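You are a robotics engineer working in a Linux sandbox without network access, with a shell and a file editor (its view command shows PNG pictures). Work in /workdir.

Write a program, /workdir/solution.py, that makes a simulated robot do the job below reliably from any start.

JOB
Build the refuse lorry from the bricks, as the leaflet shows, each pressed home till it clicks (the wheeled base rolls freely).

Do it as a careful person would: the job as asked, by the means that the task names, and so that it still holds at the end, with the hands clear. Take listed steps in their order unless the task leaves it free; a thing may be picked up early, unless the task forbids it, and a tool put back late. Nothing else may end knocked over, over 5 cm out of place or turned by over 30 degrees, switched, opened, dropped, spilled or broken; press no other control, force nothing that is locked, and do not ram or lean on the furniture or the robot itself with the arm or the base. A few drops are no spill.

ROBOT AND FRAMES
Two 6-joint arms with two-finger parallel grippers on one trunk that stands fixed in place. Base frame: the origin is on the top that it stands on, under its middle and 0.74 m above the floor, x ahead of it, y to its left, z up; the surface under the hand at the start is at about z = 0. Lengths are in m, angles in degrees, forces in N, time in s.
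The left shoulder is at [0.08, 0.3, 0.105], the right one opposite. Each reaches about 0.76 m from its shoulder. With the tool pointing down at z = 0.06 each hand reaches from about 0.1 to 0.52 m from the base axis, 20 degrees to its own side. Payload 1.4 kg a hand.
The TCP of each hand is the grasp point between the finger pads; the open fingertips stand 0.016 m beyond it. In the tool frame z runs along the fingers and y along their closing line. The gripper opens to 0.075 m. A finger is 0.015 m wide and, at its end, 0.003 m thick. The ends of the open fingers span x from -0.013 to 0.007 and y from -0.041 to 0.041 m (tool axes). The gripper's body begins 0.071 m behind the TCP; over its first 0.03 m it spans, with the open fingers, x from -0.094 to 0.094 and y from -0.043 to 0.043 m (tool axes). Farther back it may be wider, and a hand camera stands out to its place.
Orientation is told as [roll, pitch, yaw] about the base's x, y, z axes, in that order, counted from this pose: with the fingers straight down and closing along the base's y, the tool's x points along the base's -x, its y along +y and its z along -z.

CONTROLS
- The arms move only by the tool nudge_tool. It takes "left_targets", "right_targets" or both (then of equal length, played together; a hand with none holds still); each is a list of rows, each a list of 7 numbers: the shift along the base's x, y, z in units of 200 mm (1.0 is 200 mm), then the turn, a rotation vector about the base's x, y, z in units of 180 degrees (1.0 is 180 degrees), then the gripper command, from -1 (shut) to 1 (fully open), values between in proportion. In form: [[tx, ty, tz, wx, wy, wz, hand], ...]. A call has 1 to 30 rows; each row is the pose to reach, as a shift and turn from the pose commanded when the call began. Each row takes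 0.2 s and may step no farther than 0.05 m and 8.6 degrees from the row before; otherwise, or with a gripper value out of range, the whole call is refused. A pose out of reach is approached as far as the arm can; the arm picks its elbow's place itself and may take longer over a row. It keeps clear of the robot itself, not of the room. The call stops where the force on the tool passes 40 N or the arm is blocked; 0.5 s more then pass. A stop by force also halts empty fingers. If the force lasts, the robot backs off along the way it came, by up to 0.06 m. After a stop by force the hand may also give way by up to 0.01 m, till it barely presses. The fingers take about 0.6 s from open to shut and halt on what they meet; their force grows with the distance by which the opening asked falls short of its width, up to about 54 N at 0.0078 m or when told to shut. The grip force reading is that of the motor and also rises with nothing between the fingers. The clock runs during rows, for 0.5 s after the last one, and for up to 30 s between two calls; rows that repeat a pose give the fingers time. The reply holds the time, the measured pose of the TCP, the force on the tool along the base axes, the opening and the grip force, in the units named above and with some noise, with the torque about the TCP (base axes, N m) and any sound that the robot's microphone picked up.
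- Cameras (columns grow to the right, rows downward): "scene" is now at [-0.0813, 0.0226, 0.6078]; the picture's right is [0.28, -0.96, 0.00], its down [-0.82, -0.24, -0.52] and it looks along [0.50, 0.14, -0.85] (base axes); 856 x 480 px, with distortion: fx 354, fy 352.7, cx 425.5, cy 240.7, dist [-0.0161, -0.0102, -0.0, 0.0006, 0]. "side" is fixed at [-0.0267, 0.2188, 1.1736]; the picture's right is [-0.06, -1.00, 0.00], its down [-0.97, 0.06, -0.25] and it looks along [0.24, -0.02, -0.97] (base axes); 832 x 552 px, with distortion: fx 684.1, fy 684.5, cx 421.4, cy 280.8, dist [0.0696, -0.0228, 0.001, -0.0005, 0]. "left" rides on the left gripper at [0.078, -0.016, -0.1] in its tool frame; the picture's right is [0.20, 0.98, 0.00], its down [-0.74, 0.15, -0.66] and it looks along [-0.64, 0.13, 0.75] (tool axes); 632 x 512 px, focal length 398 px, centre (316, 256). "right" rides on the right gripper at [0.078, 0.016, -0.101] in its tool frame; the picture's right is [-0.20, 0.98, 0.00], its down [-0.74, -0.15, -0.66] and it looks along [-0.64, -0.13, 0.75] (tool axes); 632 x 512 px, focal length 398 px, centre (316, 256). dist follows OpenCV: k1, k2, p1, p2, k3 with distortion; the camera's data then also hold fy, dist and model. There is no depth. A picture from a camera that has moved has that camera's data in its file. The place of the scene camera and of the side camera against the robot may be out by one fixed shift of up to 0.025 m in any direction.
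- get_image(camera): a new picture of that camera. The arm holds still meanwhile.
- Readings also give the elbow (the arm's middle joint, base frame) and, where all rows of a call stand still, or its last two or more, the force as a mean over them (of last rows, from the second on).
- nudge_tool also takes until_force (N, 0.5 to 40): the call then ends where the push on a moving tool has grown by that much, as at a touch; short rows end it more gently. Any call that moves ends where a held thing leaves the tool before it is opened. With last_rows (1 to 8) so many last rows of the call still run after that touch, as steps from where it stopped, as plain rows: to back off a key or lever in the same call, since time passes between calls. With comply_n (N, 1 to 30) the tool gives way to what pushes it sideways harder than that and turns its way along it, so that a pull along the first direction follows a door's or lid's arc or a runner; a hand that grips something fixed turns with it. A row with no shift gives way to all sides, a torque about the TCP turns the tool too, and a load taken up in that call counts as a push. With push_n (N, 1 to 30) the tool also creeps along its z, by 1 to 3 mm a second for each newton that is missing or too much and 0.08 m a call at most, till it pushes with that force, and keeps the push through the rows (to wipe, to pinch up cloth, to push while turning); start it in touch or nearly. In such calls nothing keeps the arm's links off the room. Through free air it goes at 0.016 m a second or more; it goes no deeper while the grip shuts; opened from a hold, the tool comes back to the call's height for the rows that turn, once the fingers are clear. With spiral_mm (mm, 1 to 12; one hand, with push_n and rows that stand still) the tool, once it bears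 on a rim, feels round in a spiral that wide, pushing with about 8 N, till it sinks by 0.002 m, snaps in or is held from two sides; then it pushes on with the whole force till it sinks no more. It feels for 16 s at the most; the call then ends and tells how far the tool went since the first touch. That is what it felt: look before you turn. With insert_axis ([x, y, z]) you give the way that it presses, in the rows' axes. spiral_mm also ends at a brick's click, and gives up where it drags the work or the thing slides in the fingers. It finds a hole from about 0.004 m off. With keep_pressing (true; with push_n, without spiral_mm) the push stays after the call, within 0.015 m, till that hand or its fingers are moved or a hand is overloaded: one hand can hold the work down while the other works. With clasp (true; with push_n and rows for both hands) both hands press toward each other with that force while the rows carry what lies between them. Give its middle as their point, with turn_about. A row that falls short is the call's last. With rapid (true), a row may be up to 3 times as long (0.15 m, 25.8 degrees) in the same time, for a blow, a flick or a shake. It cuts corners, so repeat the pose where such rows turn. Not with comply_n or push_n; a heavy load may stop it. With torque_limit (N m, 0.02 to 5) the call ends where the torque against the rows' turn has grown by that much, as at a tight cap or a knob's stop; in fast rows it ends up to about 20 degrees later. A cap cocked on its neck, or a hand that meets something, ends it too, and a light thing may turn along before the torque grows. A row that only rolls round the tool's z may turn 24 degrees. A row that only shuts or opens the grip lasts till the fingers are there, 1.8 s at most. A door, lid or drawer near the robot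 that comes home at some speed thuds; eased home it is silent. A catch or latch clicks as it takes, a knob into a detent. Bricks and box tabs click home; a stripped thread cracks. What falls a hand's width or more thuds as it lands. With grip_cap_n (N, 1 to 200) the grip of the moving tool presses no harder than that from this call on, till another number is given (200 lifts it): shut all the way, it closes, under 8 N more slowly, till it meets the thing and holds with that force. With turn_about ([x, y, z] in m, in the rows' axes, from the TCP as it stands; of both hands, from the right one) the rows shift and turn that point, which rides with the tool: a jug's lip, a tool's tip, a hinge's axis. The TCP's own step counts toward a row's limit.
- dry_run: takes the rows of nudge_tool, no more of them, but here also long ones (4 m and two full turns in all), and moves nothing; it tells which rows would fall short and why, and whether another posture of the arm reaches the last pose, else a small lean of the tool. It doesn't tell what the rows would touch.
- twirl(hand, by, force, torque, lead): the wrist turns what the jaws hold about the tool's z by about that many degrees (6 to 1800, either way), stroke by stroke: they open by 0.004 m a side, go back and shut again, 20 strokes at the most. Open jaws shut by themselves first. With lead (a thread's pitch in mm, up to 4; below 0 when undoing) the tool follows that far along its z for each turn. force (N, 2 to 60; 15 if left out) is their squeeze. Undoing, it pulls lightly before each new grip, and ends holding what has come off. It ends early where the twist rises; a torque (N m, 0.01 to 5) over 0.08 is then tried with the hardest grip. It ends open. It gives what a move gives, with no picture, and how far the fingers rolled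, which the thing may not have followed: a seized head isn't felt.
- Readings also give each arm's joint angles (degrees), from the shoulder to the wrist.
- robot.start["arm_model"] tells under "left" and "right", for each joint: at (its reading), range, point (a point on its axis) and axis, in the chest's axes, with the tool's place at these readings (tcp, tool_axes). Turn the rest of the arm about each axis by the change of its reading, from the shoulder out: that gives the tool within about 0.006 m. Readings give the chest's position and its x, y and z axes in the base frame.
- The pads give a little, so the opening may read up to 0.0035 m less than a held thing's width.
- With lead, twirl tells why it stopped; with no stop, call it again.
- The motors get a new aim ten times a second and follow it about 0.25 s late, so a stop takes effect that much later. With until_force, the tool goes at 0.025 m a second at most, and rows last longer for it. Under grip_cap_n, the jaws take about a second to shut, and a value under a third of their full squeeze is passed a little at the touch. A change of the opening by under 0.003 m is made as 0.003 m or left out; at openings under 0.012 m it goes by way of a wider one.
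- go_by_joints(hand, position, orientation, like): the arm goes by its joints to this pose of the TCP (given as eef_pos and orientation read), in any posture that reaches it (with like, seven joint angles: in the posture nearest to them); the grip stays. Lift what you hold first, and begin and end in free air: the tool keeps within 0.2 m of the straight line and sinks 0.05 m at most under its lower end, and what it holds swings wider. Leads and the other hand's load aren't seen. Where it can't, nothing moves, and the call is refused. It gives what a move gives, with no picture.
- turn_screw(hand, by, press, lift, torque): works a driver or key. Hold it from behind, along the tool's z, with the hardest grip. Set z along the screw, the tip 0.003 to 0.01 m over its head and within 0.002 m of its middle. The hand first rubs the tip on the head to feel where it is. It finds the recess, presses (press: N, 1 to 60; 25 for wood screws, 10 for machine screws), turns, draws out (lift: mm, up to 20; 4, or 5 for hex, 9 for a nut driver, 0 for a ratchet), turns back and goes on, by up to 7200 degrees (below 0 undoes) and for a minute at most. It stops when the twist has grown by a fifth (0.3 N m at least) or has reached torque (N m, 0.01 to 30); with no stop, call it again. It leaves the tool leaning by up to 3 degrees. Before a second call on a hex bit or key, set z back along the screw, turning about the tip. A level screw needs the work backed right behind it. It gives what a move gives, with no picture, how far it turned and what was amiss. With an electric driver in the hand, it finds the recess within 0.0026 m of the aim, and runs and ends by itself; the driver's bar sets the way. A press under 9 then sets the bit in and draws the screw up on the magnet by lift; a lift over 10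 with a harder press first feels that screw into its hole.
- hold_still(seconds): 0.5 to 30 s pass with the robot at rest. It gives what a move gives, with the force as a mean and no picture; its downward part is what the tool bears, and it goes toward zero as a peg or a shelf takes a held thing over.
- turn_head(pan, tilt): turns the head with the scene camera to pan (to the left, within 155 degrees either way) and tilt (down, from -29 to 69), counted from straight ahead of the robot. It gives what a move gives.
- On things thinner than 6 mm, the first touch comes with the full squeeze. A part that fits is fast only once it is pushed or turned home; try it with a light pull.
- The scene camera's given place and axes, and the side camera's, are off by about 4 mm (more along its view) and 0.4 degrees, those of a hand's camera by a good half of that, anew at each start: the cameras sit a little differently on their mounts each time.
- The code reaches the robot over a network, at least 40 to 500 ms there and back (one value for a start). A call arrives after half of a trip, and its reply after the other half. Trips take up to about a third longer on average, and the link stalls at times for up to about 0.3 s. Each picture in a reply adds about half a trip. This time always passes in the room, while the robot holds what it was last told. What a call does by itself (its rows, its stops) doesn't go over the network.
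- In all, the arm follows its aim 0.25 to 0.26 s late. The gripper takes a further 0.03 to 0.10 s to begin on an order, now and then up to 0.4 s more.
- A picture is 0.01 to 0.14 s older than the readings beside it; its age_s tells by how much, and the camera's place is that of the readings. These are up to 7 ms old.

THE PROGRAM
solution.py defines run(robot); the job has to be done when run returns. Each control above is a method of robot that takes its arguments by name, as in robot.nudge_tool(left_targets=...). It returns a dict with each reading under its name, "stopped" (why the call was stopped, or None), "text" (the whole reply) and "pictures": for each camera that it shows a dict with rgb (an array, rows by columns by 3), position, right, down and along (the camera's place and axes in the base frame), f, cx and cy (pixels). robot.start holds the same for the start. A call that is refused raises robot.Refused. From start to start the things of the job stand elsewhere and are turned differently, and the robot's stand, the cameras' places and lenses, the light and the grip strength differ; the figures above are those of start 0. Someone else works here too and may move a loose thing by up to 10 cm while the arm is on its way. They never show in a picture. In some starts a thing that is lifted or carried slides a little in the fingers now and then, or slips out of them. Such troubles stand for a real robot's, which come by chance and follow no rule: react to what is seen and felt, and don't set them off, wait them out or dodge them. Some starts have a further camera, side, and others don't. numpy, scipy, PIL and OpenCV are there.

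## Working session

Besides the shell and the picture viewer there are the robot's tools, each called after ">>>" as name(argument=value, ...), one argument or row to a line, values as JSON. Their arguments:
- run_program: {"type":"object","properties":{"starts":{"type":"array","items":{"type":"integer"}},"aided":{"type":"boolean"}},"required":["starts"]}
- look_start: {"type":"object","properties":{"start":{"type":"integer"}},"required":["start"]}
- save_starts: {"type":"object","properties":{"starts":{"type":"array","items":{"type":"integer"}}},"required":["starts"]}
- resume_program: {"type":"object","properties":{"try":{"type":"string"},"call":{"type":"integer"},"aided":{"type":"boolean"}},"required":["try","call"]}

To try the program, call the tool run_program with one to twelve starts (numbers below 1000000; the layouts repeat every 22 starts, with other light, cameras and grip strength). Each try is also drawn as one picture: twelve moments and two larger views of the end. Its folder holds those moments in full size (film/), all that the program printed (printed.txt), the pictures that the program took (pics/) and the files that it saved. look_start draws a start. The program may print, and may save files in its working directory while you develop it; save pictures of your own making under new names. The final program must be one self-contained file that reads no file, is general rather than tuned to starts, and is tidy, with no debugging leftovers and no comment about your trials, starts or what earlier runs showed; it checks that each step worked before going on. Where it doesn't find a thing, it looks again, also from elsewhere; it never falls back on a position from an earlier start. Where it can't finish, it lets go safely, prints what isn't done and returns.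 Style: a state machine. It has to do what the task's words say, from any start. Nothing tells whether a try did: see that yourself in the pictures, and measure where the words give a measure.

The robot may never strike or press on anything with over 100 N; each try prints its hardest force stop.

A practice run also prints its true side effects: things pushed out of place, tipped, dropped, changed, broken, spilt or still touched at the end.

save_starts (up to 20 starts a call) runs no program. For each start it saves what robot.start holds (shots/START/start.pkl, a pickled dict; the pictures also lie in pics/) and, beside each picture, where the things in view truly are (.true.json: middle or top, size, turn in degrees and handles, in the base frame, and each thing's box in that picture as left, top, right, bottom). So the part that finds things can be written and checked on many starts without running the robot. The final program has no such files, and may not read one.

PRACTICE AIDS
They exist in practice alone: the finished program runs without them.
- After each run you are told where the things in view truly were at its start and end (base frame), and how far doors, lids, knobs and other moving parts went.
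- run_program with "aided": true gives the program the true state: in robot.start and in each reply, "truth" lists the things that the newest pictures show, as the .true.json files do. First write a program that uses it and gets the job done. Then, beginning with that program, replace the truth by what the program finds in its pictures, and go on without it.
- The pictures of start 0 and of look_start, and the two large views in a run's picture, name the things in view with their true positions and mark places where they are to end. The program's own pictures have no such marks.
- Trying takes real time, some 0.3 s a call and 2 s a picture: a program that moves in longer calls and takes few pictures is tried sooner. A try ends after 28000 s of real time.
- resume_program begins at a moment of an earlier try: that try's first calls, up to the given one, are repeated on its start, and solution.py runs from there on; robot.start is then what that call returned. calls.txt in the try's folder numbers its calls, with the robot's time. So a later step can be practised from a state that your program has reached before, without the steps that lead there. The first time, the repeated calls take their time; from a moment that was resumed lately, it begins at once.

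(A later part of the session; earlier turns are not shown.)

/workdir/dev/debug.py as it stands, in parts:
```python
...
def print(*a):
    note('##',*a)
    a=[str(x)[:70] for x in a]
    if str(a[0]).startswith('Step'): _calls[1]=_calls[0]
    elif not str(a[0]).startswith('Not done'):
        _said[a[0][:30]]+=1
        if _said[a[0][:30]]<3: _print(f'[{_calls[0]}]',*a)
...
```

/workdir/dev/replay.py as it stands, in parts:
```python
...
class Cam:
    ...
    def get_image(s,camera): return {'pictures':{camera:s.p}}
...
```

>>> resume_program(
  try="040_start60",
  call=642,
)

```text
start 60: the program ran to its end; ended at 1025 s after 14 calls; force stops 3, the hardest at 43 N; side effects: lorry is still touched; picture: runs/043_start60/film.png
truly, at the start (base frame, m): dark grey wheeled base middle [0.338, 0.242, 0.018], turned -127.0 degrees; green two-by-four brick middle [0.465, 0.439, 0.012], turned -139.0 degrees; green two-by-four brick middle [0.355, -0.225, 0.012], turned 5.0 degrees; black two-by-four building plate middle [0.36, 0.015, 0.005], turned 35.0 degrees; black two-by-four building plate middle [0.114, 0.105, 0.005], turned 103.0 degrees; orange two-by-four brick middle [0.495, -0.179, 0.012], turned -116.0 degrees; white two-by-four building plate middle [0.474, 0.29, 0.005], turned -158.0 degrees; white two-by-four building plate middle [0.262, 0.447, 0.005], turned -74.0 degrees; green two-by-four brick middle [0.341, 0.618, 0.012], turned -176.0 degrees; green two-by-four brick middle [0.208, 0.759, 0.012], turned 148.0 degrees; green two-by-four sloped brick middle [0.06, -0.084, 0.012], turned 118.0 degrees; green two-by-four brick middle [0.193, -0.039, 0.012], turned 171.0 degrees; orange one-by-four brick middle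 [0.618, 0.654, 0.012], turned 95.0 degrees; orange one-by-four brick middle [0.217, 0.567, 0.012], turned -40.0 degrees; white one-by-four window frame middle [0.108, 0.399, 0.021], turned 78.0 degrees; grey two-by-four building tile middle [0.376, 0.405, 0.003], turned 60.0 degrees
truly, at the end (base frame, m): dark grey wheeled base middle [0.335, 0.25, 0.018], turned -102.0 degrees; green two-by-four brick middle [0.32, 0.253, 0.044], turned 78.0 degrees; black two-by-four building plate middle [0.346, 0.297, 0.037], turned 168.0 degrees; black two-by-four building plate middle [0.325, 0.203, 0.037], turned 168.0 degrees; orange two-by-four brick middle [0.325, 0.203, 0.05], turned -12.0 degrees; white two-by-four building plate middle [0.332, 0.234, 0.057], turned 168.0 degrees; white two-by-four building plate middle [0.339, 0.265, 0.057], turned -12.0 degrees; green two-by-four brick middle [0.332, 0.234, 0.089], turned 168.0 degrees; green two-by-four sloped brick middle [0.339, 0.265, 0.089], turned 78.0 degrees; green two-by-four brick middle [0.32, 0.253, 0.069], turned -102.0 degrees; orange one-by-four brick middle [0.327, 0.211, 0.088], turned -12.0 degrees; orange one-by-four brick middle [0.327, 0.211, 0.069], turned 168.0 degrees; white one-by-four window frame middle [0.107, 0.399, 0.021], turned 80.0 degrees; grey two-by-four building tile middle [0.376, 0.405, 0.003], turned 60.0 degrees; orange two-by-four building plate middle [0.389, 0.086, 0.005], turned 177.0 degrees; blue two-by-two brick middle [0.483, 0.624, 0.012], turned 143.0 degrees
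(4, 20, 0)
[-0.4  1.  -0.1] [5.4, 34.2, 78.4] [-2.0, -11.2, -0.3] 0.0148 False
[-0.1  2.  -0.2] [5.5, 39.1, 78.4] [-5.0, -22.4, -6.1] 0.0148 False
[-0.1  1.7 -0.5] [5.3, 42.4, 78.2] [-2.0, -3.9, 1.1] 0.0148 True
[ 0.   1.5 -0.5] [5.3, 42.4, 78.2] [-0.6, 1.3, 0.5] 0.0148 False
(-20, 0, 0)
[-2.7  1.5 -0.5] [4.2, 41.6, 80.0] [10.7, 3.7, 1.3] 0.0148 False
[-4.8  0.7 -1.1] [2.2, 40.7, 83.5] [17.7, 1.0, 3.3] 0.0151 False
[-6.8 -0.4 -2.1] [-0.3, 40.6, 86.8] [23.2, 3.0, 3.5] 0.0158 False
[-10.1   0.   -2.5] [-1.8, 40.1, 89.1] [32.2, -3.8, 3.8] 0.0162 False
[-8.  -1.  -2.1] [-2.2, 40.0, 91.5] [4.1, -0.8, 3.0] 0.0162 True
[-5.5 -1.6 -2. ] [0.1, 40.0, 93.1] [1.3, -1.5, -0.5] 0.0158 False
(30, 0, 0)
[-2.9 -1.8 -1.9] [4.0, 39.4, 89.9] [-12.2, -3.4, 0.3] 0.0148 False
[-0.5 -2.2 -1.9] [6.5, 40.0, 84.0] [-22.8, -4.4, 0.1] 0.0148 False
[-1.4 -1.6 -1.9] [8.4, 40.8, 81.3] [-4.1, 0.2, 1.8] 0.0151 True
[-1.8 -1.6 -1.7] [8.0, 40.8, 80.8] [-4.7, -2.1, -0.4] 0.0151 False
```

```bash
cd /workdir; cat > solution.py <<'EOF'
import numpy as np, cv2
def run(robot):
    p0=np.array(robot.start['left_eef_pos'])
    def say(r): print((1000*(r['left_eef_pos']-p0)).round(1),r['left_orientation'],r['left_contact_force'],r['left_finger_gap'],bool(r['stopped']))
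    def go(d,w=(0,0,0),n=8):
        d=np.array(d)/1000/0.2;w=np.array(w)/180
        rows=[[*(d*min(k/n,1)),*(w*min(k/n,1)),-1] for k in range(1,n+4)]
        r=robot.nudge_tool(left_targets=[[float(x) for x in row] for row in rows]);say(r)
    go((4,20,0));go((4,20,0));go((1,8,0))
    for k in range(2): say(robot.hold_still(seconds=30))
    for k in range(4):
        rows=[[s*0.11,0,0,0,0,0,-1] for s in (1,1,1,0,-1,-1,-1,0)*3]
        say(robot.nudge_tool(left_targets=rows))
EOF
```

```text
(no output)
```

>>> resume_program(
  try="040_start60",
  call=642,
)

```text
start 60: the program ran to its end; ended at 1076 s after 9 calls; force stops 1, the hardest at 44 N; side effects: lorry is still touched; picture: runs/044_start60/film.png
truly, at the start (base frame, m): dark grey wheeled base middle [0.338, 0.242, 0.018], turned -127.0 degrees; green two-by-four brick middle [0.465, 0.439, 0.012], turned -139.0 degrees; green two-by-four brick middle [0.355, -0.225, 0.012], turned 5.0 degrees; black two-by-four building plate middle [0.36, 0.015, 0.005], turned 35.0 degrees; black two-by-four building plate middle [0.114, 0.105, 0.005], turned 103.0 degrees; orange two-by-four brick middle [0.495, -0.179, 0.012], turned -116.0 degrees; white two-by-four building plate middle [0.474, 0.29, 0.005], turned -158.0 degrees; white two-by-four building plate middle [0.262, 0.447, 0.005], turned -74.0 degrees; green two-by-four brick middle [0.341, 0.618, 0.012], turned -176.0 degrees; green two-by-four brick middle [0.208, 0.759, 0.012], turned 148.0 degrees; green two-by-four sloped brick middle [0.06, -0.084, 0.012], turned 118.0 degrees; green two-by-four brick middle [0.193, -0.039, 0.012], turned 171.0 degrees; orange one-by-four brick middle [0.618, 0.654, 0.012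], turned 95.0 degrees; orange one-by-four brick middle [0.217, 0.567, 0.012], turned -40.0 degrees; white one-by-four window frame middle [0.108, 0.399, 0.021], turned 78.0 degrees; grey two-by-four building tile middle [0.376, 0.405, 0.003], turned 60.0 degrees
truly, at the end (base frame, m): dark grey wheeled base middle [0.335, 0.25, 0.018], turned -102.0 degrees; green two-by-four brick middle [0.32, 0.253, 0.044], turned 78.0 degrees; black two-by-four building plate middle [0.346, 0.297, 0.037], turned 168.0 degrees; black two-by-four building plate middle [0.325, 0.203, 0.037], turned 168.0 degrees; orange two-by-four brick middle [0.325, 0.203, 0.05], turned -12.0 degrees; white two-by-four building plate middle [0.332, 0.234, 0.057], turned 168.0 degrees; white two-by-four building plate middle [0.339, 0.265, 0.057], turned -12.0 degrees; green two-by-four brick middle [0.332, 0.234, 0.089], turned 168.0 degrees; green two-by-four sloped brick middle [0.339, 0.265, 0.089], turned 78.0 degrees; green two-by-four brick middle [0.32, 0.253, 0.069], turned -102.0 degrees; orange one-by-four brick middle [0.327, 0.211, 0.088], turned -12.0 degrees; orange one-by-four brick middle [0.327, 0.211, 0.069], turned 168.0 degrees; white one-by-four window frame middle [0.109, 0.399, 0.021], turned 78.0 degrees; grey two-by-four building tile middle [0.376, 0.405, 0.003], turned 60.0 degrees; orange two-by-four building plate middle [0.389, 0.086, 0.005], turned 177.0 degrees; blue two-by-two brick middle [0.483, 0.624, 0.012], turned 143.0 degrees
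[-0.4  1.  -0.1] [5.4, 34.2, 78.4] [-2.0, -11.2, -0.3] 0.0148 False
[-0.1  2.  -0.2] [5.5, 39.1, 78.4] [-5.0, -22.4, -6.1] 0.0148 False
[ 0.   2.5 -0.2] [5.6, 41.2, 78.4] [-6.5, -28.1, -8.7] 0.0148 False
[-0.1  2.6  0. ] [5.5, 41.9, 78.5] [-5.5, -30.1, -10.9] 0.0148 False
[-0.2  2.8  0.1] [5.3, 42.0, 78.3] [-7.7, -30.4, -10.1] 0.0148 False
[ 0.7  1.6 -0.2] [6.0, 42.3, 78.3] [-2.6, -4.0, 1.9] 0.0148 True
[ 0.6  2.  -0.2] [5.2, 41.6, 79.0] [-1.9, 1.8, 1.5] 0.0148 False
[ 0.4  2.1 -1. ] [5.1, 41.5, 78.8] [-3.2, 2.1, 1.3] 0.0148 False
[ 0.3  2.2 -1.3] [5.1, 41.5, 79.0] [-2.8, -1.6, 0.1] 0.0148 False
```

```bash
cd /workdir; cat > solution.py <<'EOF'
import numpy as np, cv2
def run(robot):
    p0=np.array(robot.start['left_eef_pos'])
    def say(r): print((1000*(r['left_eef_pos']-p0)).round(1),r['left_orientation'],r['left_contact_force'],r['left_finger_gap'],bool(r['stopped']))
    def go(d,w=(0,0,0),n=8,g=-1):
        d=np.array(d)/1000/0.2;w=np.array(w)/180
        rows=[[*(d*min(k/n,1)),*(w*min(k/n,1)),g] for k in range(1,n+4)]
        r=robot.nudge_tool(left_targets=[[float(x) for x in row] for row in rows]);say(r);return r
    go((0,0,0),g=-0.15);go((0,0,24),g=-0.15);go((-2,-10,0),g=-0.15);go((0,0,0));robot.get_image(camera='left')
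    for s in (1,-1,1):
        for k in range(6):
            r=go((s*14,-s*3,0),(s*0.8,s*4,0))
            if r['stopped']: break
            if abs(r['left_eef_pos'][0]-p0[0])>0.03: robot.get_image(camera='left');return
        robot.get_image(camera='left')
EOF
```

```text
(no output)
```

>>> resume_program(
  try="040_start60",
  call=642,
)

```text
start 60: the program ran to its end; ended at 1019 s after 14 calls; force stops 0; side effects: none; picture: runs/045_start60/film.png
truly, at the start (base frame, m): dark grey wheeled base middle [0.338, 0.242, 0.018], turned -127.0 degrees; green two-by-four brick middle [0.465, 0.439, 0.012], turned -139.0 degrees; green two-by-four brick middle [0.355, -0.225, 0.012], turned 5.0 degrees; black two-by-four building plate middle [0.36, 0.015, 0.005], turned 35.0 degrees; black two-by-four building plate middle [0.114, 0.105, 0.005], turned 103.0 degrees; orange two-by-four brick middle [0.495, -0.179, 0.012], turned -116.0 degrees; white two-by-four building plate middle [0.474, 0.29, 0.005], turned -158.0 degrees; white two-by-four building plate middle [0.262, 0.447, 0.005], turned -74.0 degrees; green two-by-four brick middle [0.341, 0.618, 0.012], turned -176.0 degrees; green two-by-four brick middle [0.208, 0.759, 0.012], turned 148.0 degrees; green two-by-four sloped brick middle [0.06, -0.084, 0.012], turned 118.0 degrees; green two-by-four brick middle [0.193, -0.039, 0.012], turned 171.0 degrees; orange one-by-four brick middle [0.618, 0.654, 0.012], turned 95.0 degrees; orange one-by-four brick middle [0.217, 0.567, 0.012], turned -40.0 degrees; white one-by-four window frame middle [0.108, 0.399, 0.021], turned 78.0 degrees; grey two-by-four building tile middle [0.376, 0.405, 0.003], turned 60.0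 degrees
truly, at the end (base frame, m): dark grey wheeled base middle [0.335, 0.25, 0.018], turned -102.0 degrees; green two-by-four brick middle [0.32, 0.253, 0.044], turned 78.0 degrees; black two-by-four building plate middle [0.346, 0.297, 0.037], turned 168.0 degrees; black two-by-four building plate middle [0.325, 0.203, 0.037], turned 168.0 degrees; orange two-by-four brick middle [0.325, 0.203, 0.05], turned -12.0 degrees; white two-by-four building plate middle [0.332, 0.234, 0.057], turned 168.0 degrees; white two-by-four building plate middle [0.339, 0.265, 0.057], turned -12.0 degrees; green two-by-four brick middle [0.332, 0.234, 0.089], turned 168.0 degrees; green two-by-four sloped brick middle [0.339, 0.265, 0.089], turned 78.0 degrees; green two-by-four brick middle [0.32, 0.253, 0.069], turned -102.0 degrees; orange one-by-four brick middle [0.327, 0.211, 0.088], turned -12.0 degrees; orange one-by-four brick middle [0.327, 0.211, 0.069], turned 168.0 degrees; white one-by-four window frame middle [0.109, 0.398, 0.021], turned 77.0 degrees; grey two-by-four building tile middle [0.376, 0.405, 0.003], turned 60.0 degrees; orange two-by-four building plate middle [0.389, 0.086, 0.005], turned 177.0 degrees; blue two-by-two brick middle [0.483, 0.624, 0.012], turned 143.0 degrees
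[ 0.1 -0.1  0. ] [5.2, 31.0, 78.2] [-0.5, 0.6, 0.1] 0.0317 False
[-0.5 -3.6 18.5] [5.3, 31.9, 78.3] [0.0, -0.7, -1.4] 0.0317 False
[-1.6 -7.1 21.2] [5.2, 31.1, 78.2] [0.0, 2.2, -0.1] 0.0317 False
[-1.1 -7.3 21.2] [5.1, 31.1, 78.3] [0.1, 2.0, -0.4] 0.0144 False
[ 1.4 -7.2 20.7] [10.2, 30.2, 79.9] [-8.0, 2.7, 0.2] 0.0148 False
[ 4.7 -7.5 21.7] [18.9, 28.9, 82.8] [-11.5, 1.0, 0.8] 0.0155 False
[ 8.1 -7.5 22.3] [27.0, 27.6, 84.9] [-14.3, 1.9, 0.2] 0.0158 False
[11.8 -8.3 22.4] [33.3, 27.4, 85.8] [-19.4, 0.7, -0.2] 0.0148 False
[16.  -7.8 23.8] [39.4, 28.3, 85.8] [-26.1, -0.9, -9.8] 0.014 False
[ 69.2 -26.4  25.5] [30.9, 29.2, 90.9] [-1.3, -0.3, 0.3] 0.0 True
[ 54.8 -24.5  25.5] [28.0, 30.8, 89.2] [2.0, 1.0, -1.5] 0.0 False
```

```bash
cd /workdir && ls dev dev/src && wc -l dev/src/*
```

```text
dev:
bench.py
brief.sh
build.py
clicks.py
debug.py
draw.py
ed.py
exp1.py
exp2.py
exp3.py
exp_blue.py
exp_collect.py
exp_links.py
exp_rooms.py
exp_self.py
exp_self_fit.py
exp_shade.py
exp_stock.py
exph.py
hard.py
lib.py
lost.py
m0.png
m1.png
m2.png
m3.png
old
pair.py
pics.py
presses.py
replay.py
resumed.py
rooms.pkl
searches.py
self.pkl
shade.pkl
solution_028.py
solution_030.py
solution_034.py
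solution_039.py
solution_040.py
src
src_034
src_039
src_040
state.py
sweep.pkl
t.png
t2.png
util.py
views.pkl
why.py

dev/src:
10_geometry.py
20_parts.py
30_vision.py
40_kinematics.py
44_room.py
46_world.py
50_arm.py
60_search.py
70_plans.py
80_job.py
   150 dev/src/10_geometry.py
   202 dev/src/20_parts.py
   207 dev/src/30_vision.py
   213 dev/src/40_kinematics.py
    95 dev/src/44_room.py
   300 dev/src/46_world.py
   403 dev/src/50_arm.py
    65 dev/src/60_search.py
   291 dev/src/70_plans.py
   523 dev/src/80_job.py
  2449 total
```

```bash
cd /workdir && cat dev/src/80_job.py
```

```text
# ---------------------------------------------------------------- the job, as a state machine

class Job:
    """Each state is a method that does one step, checks it and returns the next state."""

    HOVER = STUD + 5 * MM
    PROUD = 3.2 * MM
    TRIMS = np.array([(0, 0), (0, -0.8), (0, 0.8), (0.7, 0), (0, 0), (0, -1.5), (0, 1.5), (-0.6, 0)]) * MM
    PATIENCE = 25

    def __init__(self, robot):
        self.robot, self.world = robot, World()
        self.arms = [Arm(robot, side, self.world) for side in ("left", "right")]
        self.arms[0].other, self.arms[1].other = self.arms[::-1]
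        self.scouts, self.planner, self.lorry, self.errand = None, None, None, None
        self.to_do = list(LEAFLET)
        self.site_ready = False
        self.setbacks = self.errands = self.presses = 0
        self.stoop, self.spots, self.excused = 0.0, None, 0

    def run(self, state):
        while state is not None:
            try:
                state = state()
            except Exception as trouble:
                print(f"{state.__name__}: {trouble}")
                note(*([] if isinstance(trouble, Trouble) else [__import__("traceback").format_exc()]))
                self.setbacks += 1
                state = self.recover if self.setbacks < self.PATIENCE else self.give_up
        for slot in self.to_do:
            print(f"Not done: step {slot.step}, {slot.kind.name}.")

    # Getting to know the table.

    def view_room(self):
        for arm in self.arms:
            arm.follow(joint_path([arm.q, tucked(arm.q[0]), PARKED]))
        views = []
        for pan in (-35, 5, 45):
            self.robot.turn_head(pan=pan + 9 * (self.setbacks % 4), tilt=52 - 4 * (self.setbacks % 3))
            views.append(View(self.robot.get_image(camera="scene")["pictures"]["scene"]))
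        world = self.world
        world.room = Room(views, [arm.foot for arm in self.arms])
        bare = np.any([view.sample(~grown(~view.colours["table"], 2), world.cells) for view in views], axis=0)
        world.unseen = np.where(bare, 0.15, 1.0) * world.room.is_open(world.cells, 8 * MM)
        self.scouts = [Scout(arm) for arm in self.arms]
        return self.search

    def search(self):
        self.scouts.sort(key=lambda scout: scout.arm.is_parked())
        for _ in range(60):
            if not self.world.missing():
                return self.study_base if self.planner is None else self.decide
            if self.world.room.doubt > Room.SURE and len(self.world.things) > 14:
                self.world.room.register(self.world.things)
            (gain, q), (other_gain, other_q) = (scout.best() for scout in self.scouts)
            if other_gain > 4 * gain:
                self.scouts.reverse()
                gain, q = other_gain, other_q
            if gain < 0.3:
                self.world.doubt(np.zeros(3), 2.0)
                continue
            try:
                self.scouts[0].visit(q)
            except Trouble as trouble:
                note(f"search: {trouble}")
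                self.scouts[0].arm.settle()
        raise Trouble("not found: " + ", ".join(kind.name for kind in self.world.missing()))

    def study_base(self):
        """The arm nearer to the base builds; it looks at the base from all sides to learn its own errors."""
        self.lorry = next(thing for thing in self.world.things if thing.kind is BASE)
        self.world.base_found = True
        arm = min(self.arms, key=lambda arm: np.linalg.norm(self.lorry.middle() - arm.foot))
        self.planner = Planner(self.world, arm)
        self.world.room.register(self.world.things)
        arm.other.park()
        for angles in ((0, -10, 0), (-50, -25, 15), (-95, -8, -15), (40, -30, -15), (95, -8, 15)):
            q = arm.vantage(self.lorry.middle() + DECK * UP, *angles)
            if q is not None:
                arm.travel(q)
                self.world.survey(arm.look())
        return self.decide

    # Deciding what comes next.

    def decide(self):
        planner, self.errand, self.world.wary = self.planner, None, World.WARY
        if self.world.lost_lorry is not None:
            return self.search
        if self.site_ready and self.spots_to_tamp():
            return self.tamp
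        if not self.to_do:
            return self.finish
        if self.world.missing():
            return self.search
        self.errands += 1
        if self.errands > 2 * self.PATIENCE:
            return self.give_up
        if self.lorry.shape is BASE.shape and abs(planner.facing(self.lorry.spot())) > np.pi / 2:
            self.lorry.put(self.lorry.place() @ flat(0, 0, np.pi), Thing.LOOSE / 10)
        if self.site_ready and not (abs(planner.facing(self.lorry.spot())) < 35 * DEG
                                    and planner.serves(self.lorry.spot(), self.to_do[:1], -5 * MM)):
            self.site_ready, planner.site = False, None
        if not self.site_ready:
            return self.prepare_site
        planner.site = self.lorry.spot()
        self.errand = planner.fetch(self.to_do[0].kind)
        return self.reach

    def spots_to_tamp(self):
        """While a click is lacking, the open spots are tamped in turn: once, and again when the lorry is complete."""
        self.excused = min(self.excused, max(self.unheard(), 0))
        if self.unheard() <= self.excused:
            self.spots = None
        elif self.spots is None:
            self.spots = self.open_spots()
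        elif not self.spots:
            self.spots, self.excused = None, self.unheard()
        return self.spots

    def prepare_site(self):
        planner = self.planner
        if planner.site is None:
            planner.site = planner.choose_site(self.lorry, self.to_do)
        for thing in planner.in_the_way(planner.site):
            self.errand = planner.first_errand([thing], (planner.put_aside,))
            if self.errand is not None:
                return self.reach
        miss = flat_terms(inv(planner.site) @ self.lorry.spot())
        if np.hypot(*miss[:2]) < 15 * MM and abs(miss[2]) < 10 * DEG:
            self.site_ready = True
            return self.decide
        self.errand = planner.shift_lorry(self.lorry, planner.site)
        if self.errand is None:
            planner.site = None
            raise Trouble("the lorry can't be brought to its site")
        return self.reach

    # Taking a thing and putting it down.

    def hover_pose(self):
        arm, thing, grasp = self.errand.arm, self.errand.thing, self.errand.grasp
        hover = arm.hover_for(thing.spot() @ grasp.tool, rise_over(thing, grasp), arm.balls(grasp.opening),
                              arm.obstacles(1 * MM, [thing]))
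        if hover is None:
            raise Trouble(f"the way to the {thing.kind.name} is no longer free")
        return hover

    def confirm(self, arm, thing):
        """Looks again to make sure that the thing is still there, and tells how far off it was."""
        before = thing.middle()
        self.world.survey(arm.look())
        if thing not in self.world.things or thing.last_seen != self.world.looks:
            self.world.forget(thing)
            raise Trouble(f"the {thing.kind.name} is not where it was")
        return np.linalg.norm(thing.middle() - before)

    def reach(self):
        arm, thing, grasp = self.errand.arm, self.errand.thing, self.errand.grasp
        arm.other.park()
        arm.ask_gap(grasp.opening)
        hover = self.hover_pose()
        self.errand.aim = thing.spot() @ grasp.tool
        arm.travel(arm.readings(hover), arm.line(hover, shift(z=-4 * MM) @ self.errand.aim, 0.015))
        if self.confirm(arm, thing) > 15 * MM:
            return self.decide
        return self.descend if grasp.width else self.drag

    def drag(self):
        """Presses the shut fingers lightly on the thing, a little behind its middle, and draws it along the table."""
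        arm, thing, grasp, spot = self.errand.arm, self.errand.thing, self.errand.grasp, self.errand.spot
        way = spot[:3, 3] - thing.middle()
        self.planner.failures.append((arm.side, self.errand.aim))
        start = shift(*unit(way) * -3 * MM) @ thing.spot() @ grasp.tool
        end = shift(*way) @ start
        path = arm.line(arm.tool(), start, 0.008)
        arm.follow(path)
        note("touch", show(inv(start) @ arm.tool()), arm.force)
        arm.follow(path[-1:] * 4 + arm.line(start, end, 0.005), press=3.0)
        note("dragged", show(inv(end) @ arm.tool()), arm.force)
        thing.put(shift(*way) @ thing.place(), Thing.LOOSE / 3)
        arm.rise(50 * MM)
        note("off by", self.confirm(arm, thing))
        return self.decide

    def descend(self):
        """Stops just over the thing for a last look and a trim, then puts the fingers down beside it."""
        arm, thing, grasp = self.errand.arm, self.errand.thing, self.errand.grasp
        hover, goal = self.hover_pose(), thing.spot() @ grasp.tool
        back = (hover - goal)[:3, 3] / rise_over(thing, grasp)
        poised = shift(*back * (thing.top() + 6 * MM - grasp.tips))
        arm.glide(poised @ goal, 0.008)
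        if self.confirm(arm, thing) > 8 * MM:
            arm.glide(hover)
            return self.decide
        goal = thing.spot() @ grasp.tool
        note("poised", show(inv(poised @ goal) @ arm.tool()))
        for _ in range(3):
            aside = log6(inv(poised @ goal) @ arm.tool())[1]
            if abs(aside) < 1.5 * MM:
                break
            arm.flick(arm.correction(arm.tool(), arm.tool() @ shift(y=-aside))[1:])
        bent = (arm.q - arm.readings(poised @ goal)) * [1, 0, 0, 0, 1, 1]
        note("trimmed", show(inv(poised @ goal) @ arm.tool()))
        low = shift(z=-3 * MM if grasp.tips < 3 * MM else 0) @ goal
        arm.follow([q + bent for q in arm.line(poised @ goal, low, 0.005)])
        note("down", show(inv(goal) @ arm.tool()), arm.force)
        if (arm.tool() - goal)[2, 3] > (2.2 * MM if grasp.tips < 3 * MM else 5 * MM):
            raise Trouble(f"the fingers did not get down beside the {thing.kind.name}")
        return self.grip

    def grip(self):
        arm, thing, grasp = self.errand.arm, self.errand.thing, self.errand.grasp
        hover = self.hover_pose()
        arm.set_gap(0)
        if abs(arm.gap + 1.5 * MM - grasp.width) > 2.5 * MM:
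            raise Trouble(f"the fingers closed to {arm.gap / MM:.0f} mm on the {thing.kind.name}")
        self.errand.aim = None
        arm.load = Load(thing, inv(arm.tool()) @ thing.place())
        arm.load.seat[1, 3] = 0
        self.world.things.remove(thing)
        arm.glide(hover, 0.012)
        fit = arm.look().load
        note("held", arm.gap, round(fit.score, 2), show(grasp.tool @ arm.load.seat @ inv(thing.rest)))
        if fit.score < 0.45:
            raise Trouble(f"the {thing.kind.name} does not show in the hand")
        return self.bring if self.errand.spot is None else self.put_down

    def put_down(self):
        arm, thing, grasp, spot = self.errand.arm, self.errand.thing, self.errand.grasp, self.errand.spot

        def way():
            goal = self.planner.put_pose(arm, arm.load, grasp, spot)
            hover = arm.hover_for(goal, rise_over(thing, grasp), arm.balls(grasp.opening), arm.obstacles(3 * MM))
            if hover is None:
                raise Trouble(f"there is no room for the {thing.kind.name}")
            return goal, hover

        goal, hover = way()
        self.errand.aim = goal
        arm.travel(arm.readings(hover), arm.line(hover, shift(z=-4 * MM) @ goal, 0.015))
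        self.world.survey(arm.look())
        goal, hover = way()
        near = between(goal, hover, 0.25)
        arm.follow(arm.line(arm.tool(), near, 0.012) + arm.line(near, shift(z=-2.5 * MM) @ goal, 0.004))
        note("put", show(inv(goal) @ arm.tool()), arm.force)
        place, arm.load = arm.tool() @ arm.load.seat, None
        if grasp.rest is thing.rest:
            thing.put(place, Thing.LOOSE / 10)
            self.world.things.append(thing)
        else:
            self.world.doubt(place[:3, 3], 0.06)
        arm.set_gap(grasp.opening)
        arm.glide(hover)
        self.world.survey(arm.look())
        return self.decide

    # Building a part in.

    def slot_goal(self):
        return self.to_do[0].pose_for(self.errand.arm.load.seat)

    def clear_height(self):
        return self.lorry.top() + 14 * MM - self.to_do[0].pose[2, 3]

    def tool_at(self, height):
        arm = self.errand.arm
        return arm.eased(self.lorry.place() @ shift(z=height) @ self.slot_goal() @ inv(arm.load.seat))

    def sight_lorry(self, roam=2 * MM, strain=0.0):
        """A picture and the lorry's fit in it; strain allows for an arm that bends under load."""
        arm, world, lorry = self.planner.builder, self.world, self.lorry
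        view = arm.look(lorry)
        fit = world.find(view, lorry, roam, strain, 0.7 * DEG)
        if roam > 5 * MM:
            fit = world.off_by_a_stud(view, lorry.shape, fit)
            if fit.score < 0.53:
                world.forget(lorry)
                raise Trouble(f"the lorry is not where it was {fit.score}")
        if not strain and fit.score > 0.45:
            world.estimate.loosen(lorry.index, Thing.LOOSE / 50)
            world.absorb(view, lorry, fit)
        self.scores = round(fit.score, 2), round(fit.share, 2), *((round(view.load.score, 2), round(view.load.share, 2)) if arm.load else ())
        return view, fit

    def bring(self):
        """Brings the part over its slot, clear above the lorry."""
        arm = self.errand.arm
        if self.world.lost_lorry is not None:
            raise Trouble("the lorry has gone from its place")
        for attempt in range(4):
            if not arm.load.sits_well():
                raise Trouble(f"the {self.to_do[0].kind.name} sits badly in the fingers")
            goal = arm.readings(self.tool_at(self.clear_height()))
            if attempt == 0:
                arm.travel(goal)
            elif abs(goal - arm.readings(arm.tool()))[0] > 0.45 * DEG:
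                arm.follow(joint_path([arm.q, goal]) + [goal])
            else:
                break
            self.sight_lorry(12 * MM)
            note("  over", (arm.readings(self.tool_at(self.clear_height())) - arm.readings(arm.tool())) / DEG, self.scores)
        return self.lower

    def lower(self):
        """Comes down to just over the studs without swinging, the wrist bent a little to keep clear of a neighbour."""
        arm, slot = self.errand.arm, self.to_do[0]
        height = (inv(self.lorry.place()) @ arm.tool() @ arm.load.seat)[2, 3] - slot.pose[2, 3]
        end = self.tool_at(self.HOVER)
        path = [np.r_[arm.q[0], q[1:]] for q in arm.line(self.tool_at(min(height, self.clear_height())), end, 0.007)]
        aside = shift(*self.lorry.place()[:3, :3] @ slot.open_side() * 4 * MM)
        bend = arm.correction(arm.calibration.tool(path[-1], arm.slack) @ arm.load.seat, aside @ end @ arm.load.seat, path[-1])
        arm.follow([q + np.r_[0, 0, 0, bend[1:]] for q in path[:1] * 3 + path])
        arm.settle()
        return self.align

    def align(self):
        """Steers the part by sight till the shoulder alone will bring it down on its studs."""
        arm, slot = self.errand.arm, self.to_do[0]
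        outward, across = self.TRIMS[self.presses % len(self.TRIMS)]
        trim = slot.open_side() * 0.25 * MM + [outward * (np.sign(slot.pose[0, 3]) or 1), across, STUD]
        goal, levers = shift(*trim) @ self.slot_goal(), np.array([0.25, 0.18, 0.044])
        for attempt in range(22):
            view, fit = self.sight_lorry()
            if fit.score < 0.45:
                break
            relative = inv(fit.seen) @ view.load.seen
            change = arm.correction(self.lorry.place() @ relative, self.lorry.place() @ goal)
            miss = np.abs(change[1:] * levers)
            note("  align", change[1:] * levers / MM, "h", round((relative - goal)[2, 3] / MM, 1), show(shift(*-goal[:3, 3]) @ relative @ inv(pose(goal[:3, :3])))[3:5], self.scores)
            if (relative - goal)[2, 3] < 1.2 * MM:
                arm.lift_a_little(3 * MM)
            elif miss.max() > (0.25 + 0.012 * attempt) * MM:
                arm.flick(change[1:] * (miss > 0.2 * MM))
            else:
                self.stoop = change[0]
                return self.press
        return self.start_over

    def press(self):
        """Sets the part on its studs, leans on it, and makes sure by ear or by eye that it has gone down."""
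        arm, slot, goal = self.errand.arm, self.to_do[0], self.slot_goal()
        self.presses += 1

        def height():
            view, fit = self.sight_lorry(strain=1 * MM)
            note("  at", show(shift(*-goal[:3, 3]) @ inv(fit.seen) @ view.load.seen @ inv(pose(goal[:3, :3]))), self.scores)
            return (inv(fit.seen) @ view.load.seen)[2, 3]

        q = arm.touch_down(self.stoop)
        before = height()
        point = apply(self.lorry.place(), goal[:3, 3] + slot.camera_side * slot.over_axle * 2.5 * MM)
        try:
            aim = arm.bear_down(q, point, 33, 1.2 * DEG)
            if self.unheard() >= 0 and before - height() > 1.5 * MM:
                for tip in (1, -1.2, 0):
                    arm.send([aim + arm.rocking(point) * tip * DEG] * 4)
                    note("  rock", tip, self.world.clicks, (arm.q - q) / DEG)
                    if self.unheard() < 0:
                        break
        except Trouble:
            arm.settle()
        arm.send([q, arm.q])
        if self.unheard() < 0 or before - height() > 2 * MM:
            return self.release
        return self.try_lifting

    def unheard(self):
        """How many more parts are built in than have clicked."""
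        return len(LEAFLET) - len(self.to_do) - self.world.clicks

    def try_lifting(self):
        """Lifts a part that may not have gone in; if the lorry comes along, it is fast after all."""
        arm, pressed = self.errand.arm, self.errand.arm.q
        arm.lift_a_little(6 * MM)
        view, staying = self.sight_lorry(strain=0.3 * MM)
        seen = view.load.seen @ inv(self.slot_goal())
        spread = np.diag(np.square([1 * MM] * 3 + [1 * DEG] * 3))
        hanging = view.fit(self.lorry.shape, view.slide(self.lorry.shape, seen, 6)[1], seen, spread)
        rise = (inv(max(staying, hanging, key=lambda fit: fit.score).seen) @ seen)[2, 3]
        note("  lifted", round(staying.score, 2), round(hanging.score, 2), round(rise / MM, 1))
        if rise < 2.5 * MM:
            arm.follow([pressed] * 3)
            return self.release
        return self.align if self.presses % 4 else self.start_over

    def start_over(self):
        """Takes the part back up, where it is in full view, for a fresh approach or a fresh grip."""
        arm = self.errand.arm
        arm.glide(self.tool_at(self.clear_height()))
        arm.load.reference = None
        self.setbacks += 1
        if self.setbacks % 2 == 0:
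            raise Trouble(f"the {self.to_do[0].kind.name} will not go home")
        return self.bring

    def release(self):
        arm = self.errand.arm
        arm.load = None
        arm.set_gap(self.errand.grasp.opening)
        arm.rise(max(self.lorry.top() + TIP + 16 * MM - arm.tool()[2, 3], 35 * MM))
        return self.inspect

    def inspect(self):
        """Looks from the side at the part just built in: is it home, or does it stand proud?"""
        arm, slot, world, lorry = self.errand.arm, self.to_do[0], self.world, self.lorry
        shape, lorry.shape = lorry.shape, lorry.shape.joined(slot.kind.shape, slot.pose)
        point = apply(lorry.place(), slot.pose[:3, 3] * [0.6, 0, 1] + slot.kind.height * UP)
        stances = (arm.vantage(point, twist, pitch) for twist in (0, 30, -30) for pitch in (-20, -28, -12))
        q = next((q for q in stances if q is not None), None)
        if q is not None:
            arm.travel(q)
        view = arm.look()
        fit = world.find(view, lorry, 8 * MM)
        whole, lorry.shape = lorry.shape, shape
        snug = np.diag(np.square([0.3 * MM] * 3 + [0.3 * DEG] * 3))
        fit = view.fit(shape, fit.seen, fit.seen, snug * 9, [s.moved(fit.seen @ slot.pose) for s in slot.kind.shape.solids])
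        screens = [solid.moved(fit.seen @ shift(y=0.0)) for solid in shape.solids]
        places = [fit.seen @ shift(z=height) @ slot.pose for height in (0, self.PROUD, STUD)]
        fits = [view.fit(slot.kind.shape, place, place, snug, screens, (2, 2)) for place in places]
        note("  inspect", round(fit.score, 2), [round(f.score, 2) for f in fits], fits[0].count, q is not None)
        if max(fits[1].score, fits[2].score) > fits[0].score:
            print("stands proud")
        lorry.shape = whole
        world.stock[slot.kind] -= 1
        self.to_do.pop(0)
        self.setbacks = self.errands = self.presses = 0
        print(f"Step {slot.step}: the {slot.kind.name} is home.")
        world.estimate.loosen(lorry.index, Thing.LOOSE / 10)
        world.survey(view)
        self.excused *= bool(self.to_do)
        return self.decide

    def open_spots(self):
        """The spots at which the shut fingers can get at the parts built so far, the latest first."""
        solids, balls = self.lorry.shape.solids, self.planner.builder.balls(0.0)

        def is_open(spot):
            fingers = apply(shift(z=5 * MM) @ spot, balls[:, :3])
            return all(solid.distance(apply(spot, TIP * UP)) > -1 * MM
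                       and (solid.distance(fingers) > balls[:, 3] + 2.5 * MM).all() for solid in solids)

        built = LEAFLET[:len(LEAFLET) - len(self.to_do)]
        return [spot for slot in built[::-1] for spot in slot.thumb_poses() if is_open(spot)]

    def tamp(self):
        """Presses a spot of the lorry's top with the shut fingertips, which lays the parts under it flat."""
        arm, lorry, spot = self.planner.builder, self.lorry, self.spots.pop(0)

        def tool_at(height):
            return arm.eased(lorry.place() @ shift(z=height) @ spot)

        clear = lorry.top() + TIP + 12 * MM - spot[2, 3]
        arm.other.park()
        arm.ask_gap(0)
        arm.travel(arm.readings(tool_at(clear)))
        self.sight_lorry(8 * MM)
        arm.follow(arm.line(arm.tool(), tool_at(clear), 0.01) + arm.line(tool_at(clear), tool_at(7 * MM), 0.008))
        arm.settle()
        for _ in range(4):
            change = arm.correction(arm.tool() @ shift(z=TIP), tool_at(0) @ shift(z=TIP))
            if np.abs(change[1:3] * [0.25, 0.18]).max() < 1.2 * MM:
                break
            arm.flick(change[1:] * [1, 1, 0])
        note("  tamp", (spot[:3, 3] / MM).round(), show(inv(lorry.place() @ spot) @ arm.tool()), self.scores, self.unheard())
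        try:
            arm.bear_down(arm.touch_down(change[0]), apply(tool_at(0), TIP * UP), 32)
        finally:
            note("  tamped", show(inv(lorry.place() @ spot) @ arm.tool()), self.unheard())
            arm.send([arm.q] * 2)
            arm.rise(clear)
        return self.decide

    # Setbacks and the end.

    def recover(self):
        """Gets the hand clear; a thing that it still holds is put down, one that fell is looked for."""
        if self.errand is None:
            return self.view_room if self.scouts is None else self.search
        arm, thing, grasp = self.errand.arm, self.errand.thing, self.errand.grasp
        if self.errand.aim is not None:
            self.planner.failures.append((arm.side, self.errand.aim))
        arm.settle()
        if arm.load is not None and abs(arm.gap - grasp.width) > 6 * MM:
            print(f"The {thing.kind.name} has fallen.")
            thing.put(arm.tool() @ arm.load.seat, Thing.LOOSE)
            self.world.forget(thing)
            self.world.fallen[thing.kind] += 1
            arm.load = None
        if arm.load is None:
            arm.set_gap(grasp.opening)
        if arm.clearance(arm.q, arm.balls(), arm.obstacles(15 * MM)) < -5 * MM:
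            arm.rise(max(self.lorry.top() + 14 * MM, 55 * MM) - arm.lowest(arm.tool(), arm.balls()))
        self.world.survey(arm.look())
        if arm.load is None:
            return self.decide
        self.errand.spot = self.planner.spot_for(arm, arm.load, grasp, False)
        if self.errand.spot is None:
            raise Trouble(f"there is nowhere to put the {thing.kind.name}")
        return self.put_down

    def finish(self):
        for arm in self.arms:
            arm.park()
        return None

    def give_up(self):
        """Sets down what a hand still holds and gets both hands clear, as far as each step can be made."""
        for arm in self.arms:
            for step in (arm.settle, arm.set_down, arm.park):
                try:
                    step()
                except Exception as trouble:
                    print(f"give_up: {trouble}")
        return None


def run(robot):
    job = Job(robot)
    job.run(job.view_room)
```

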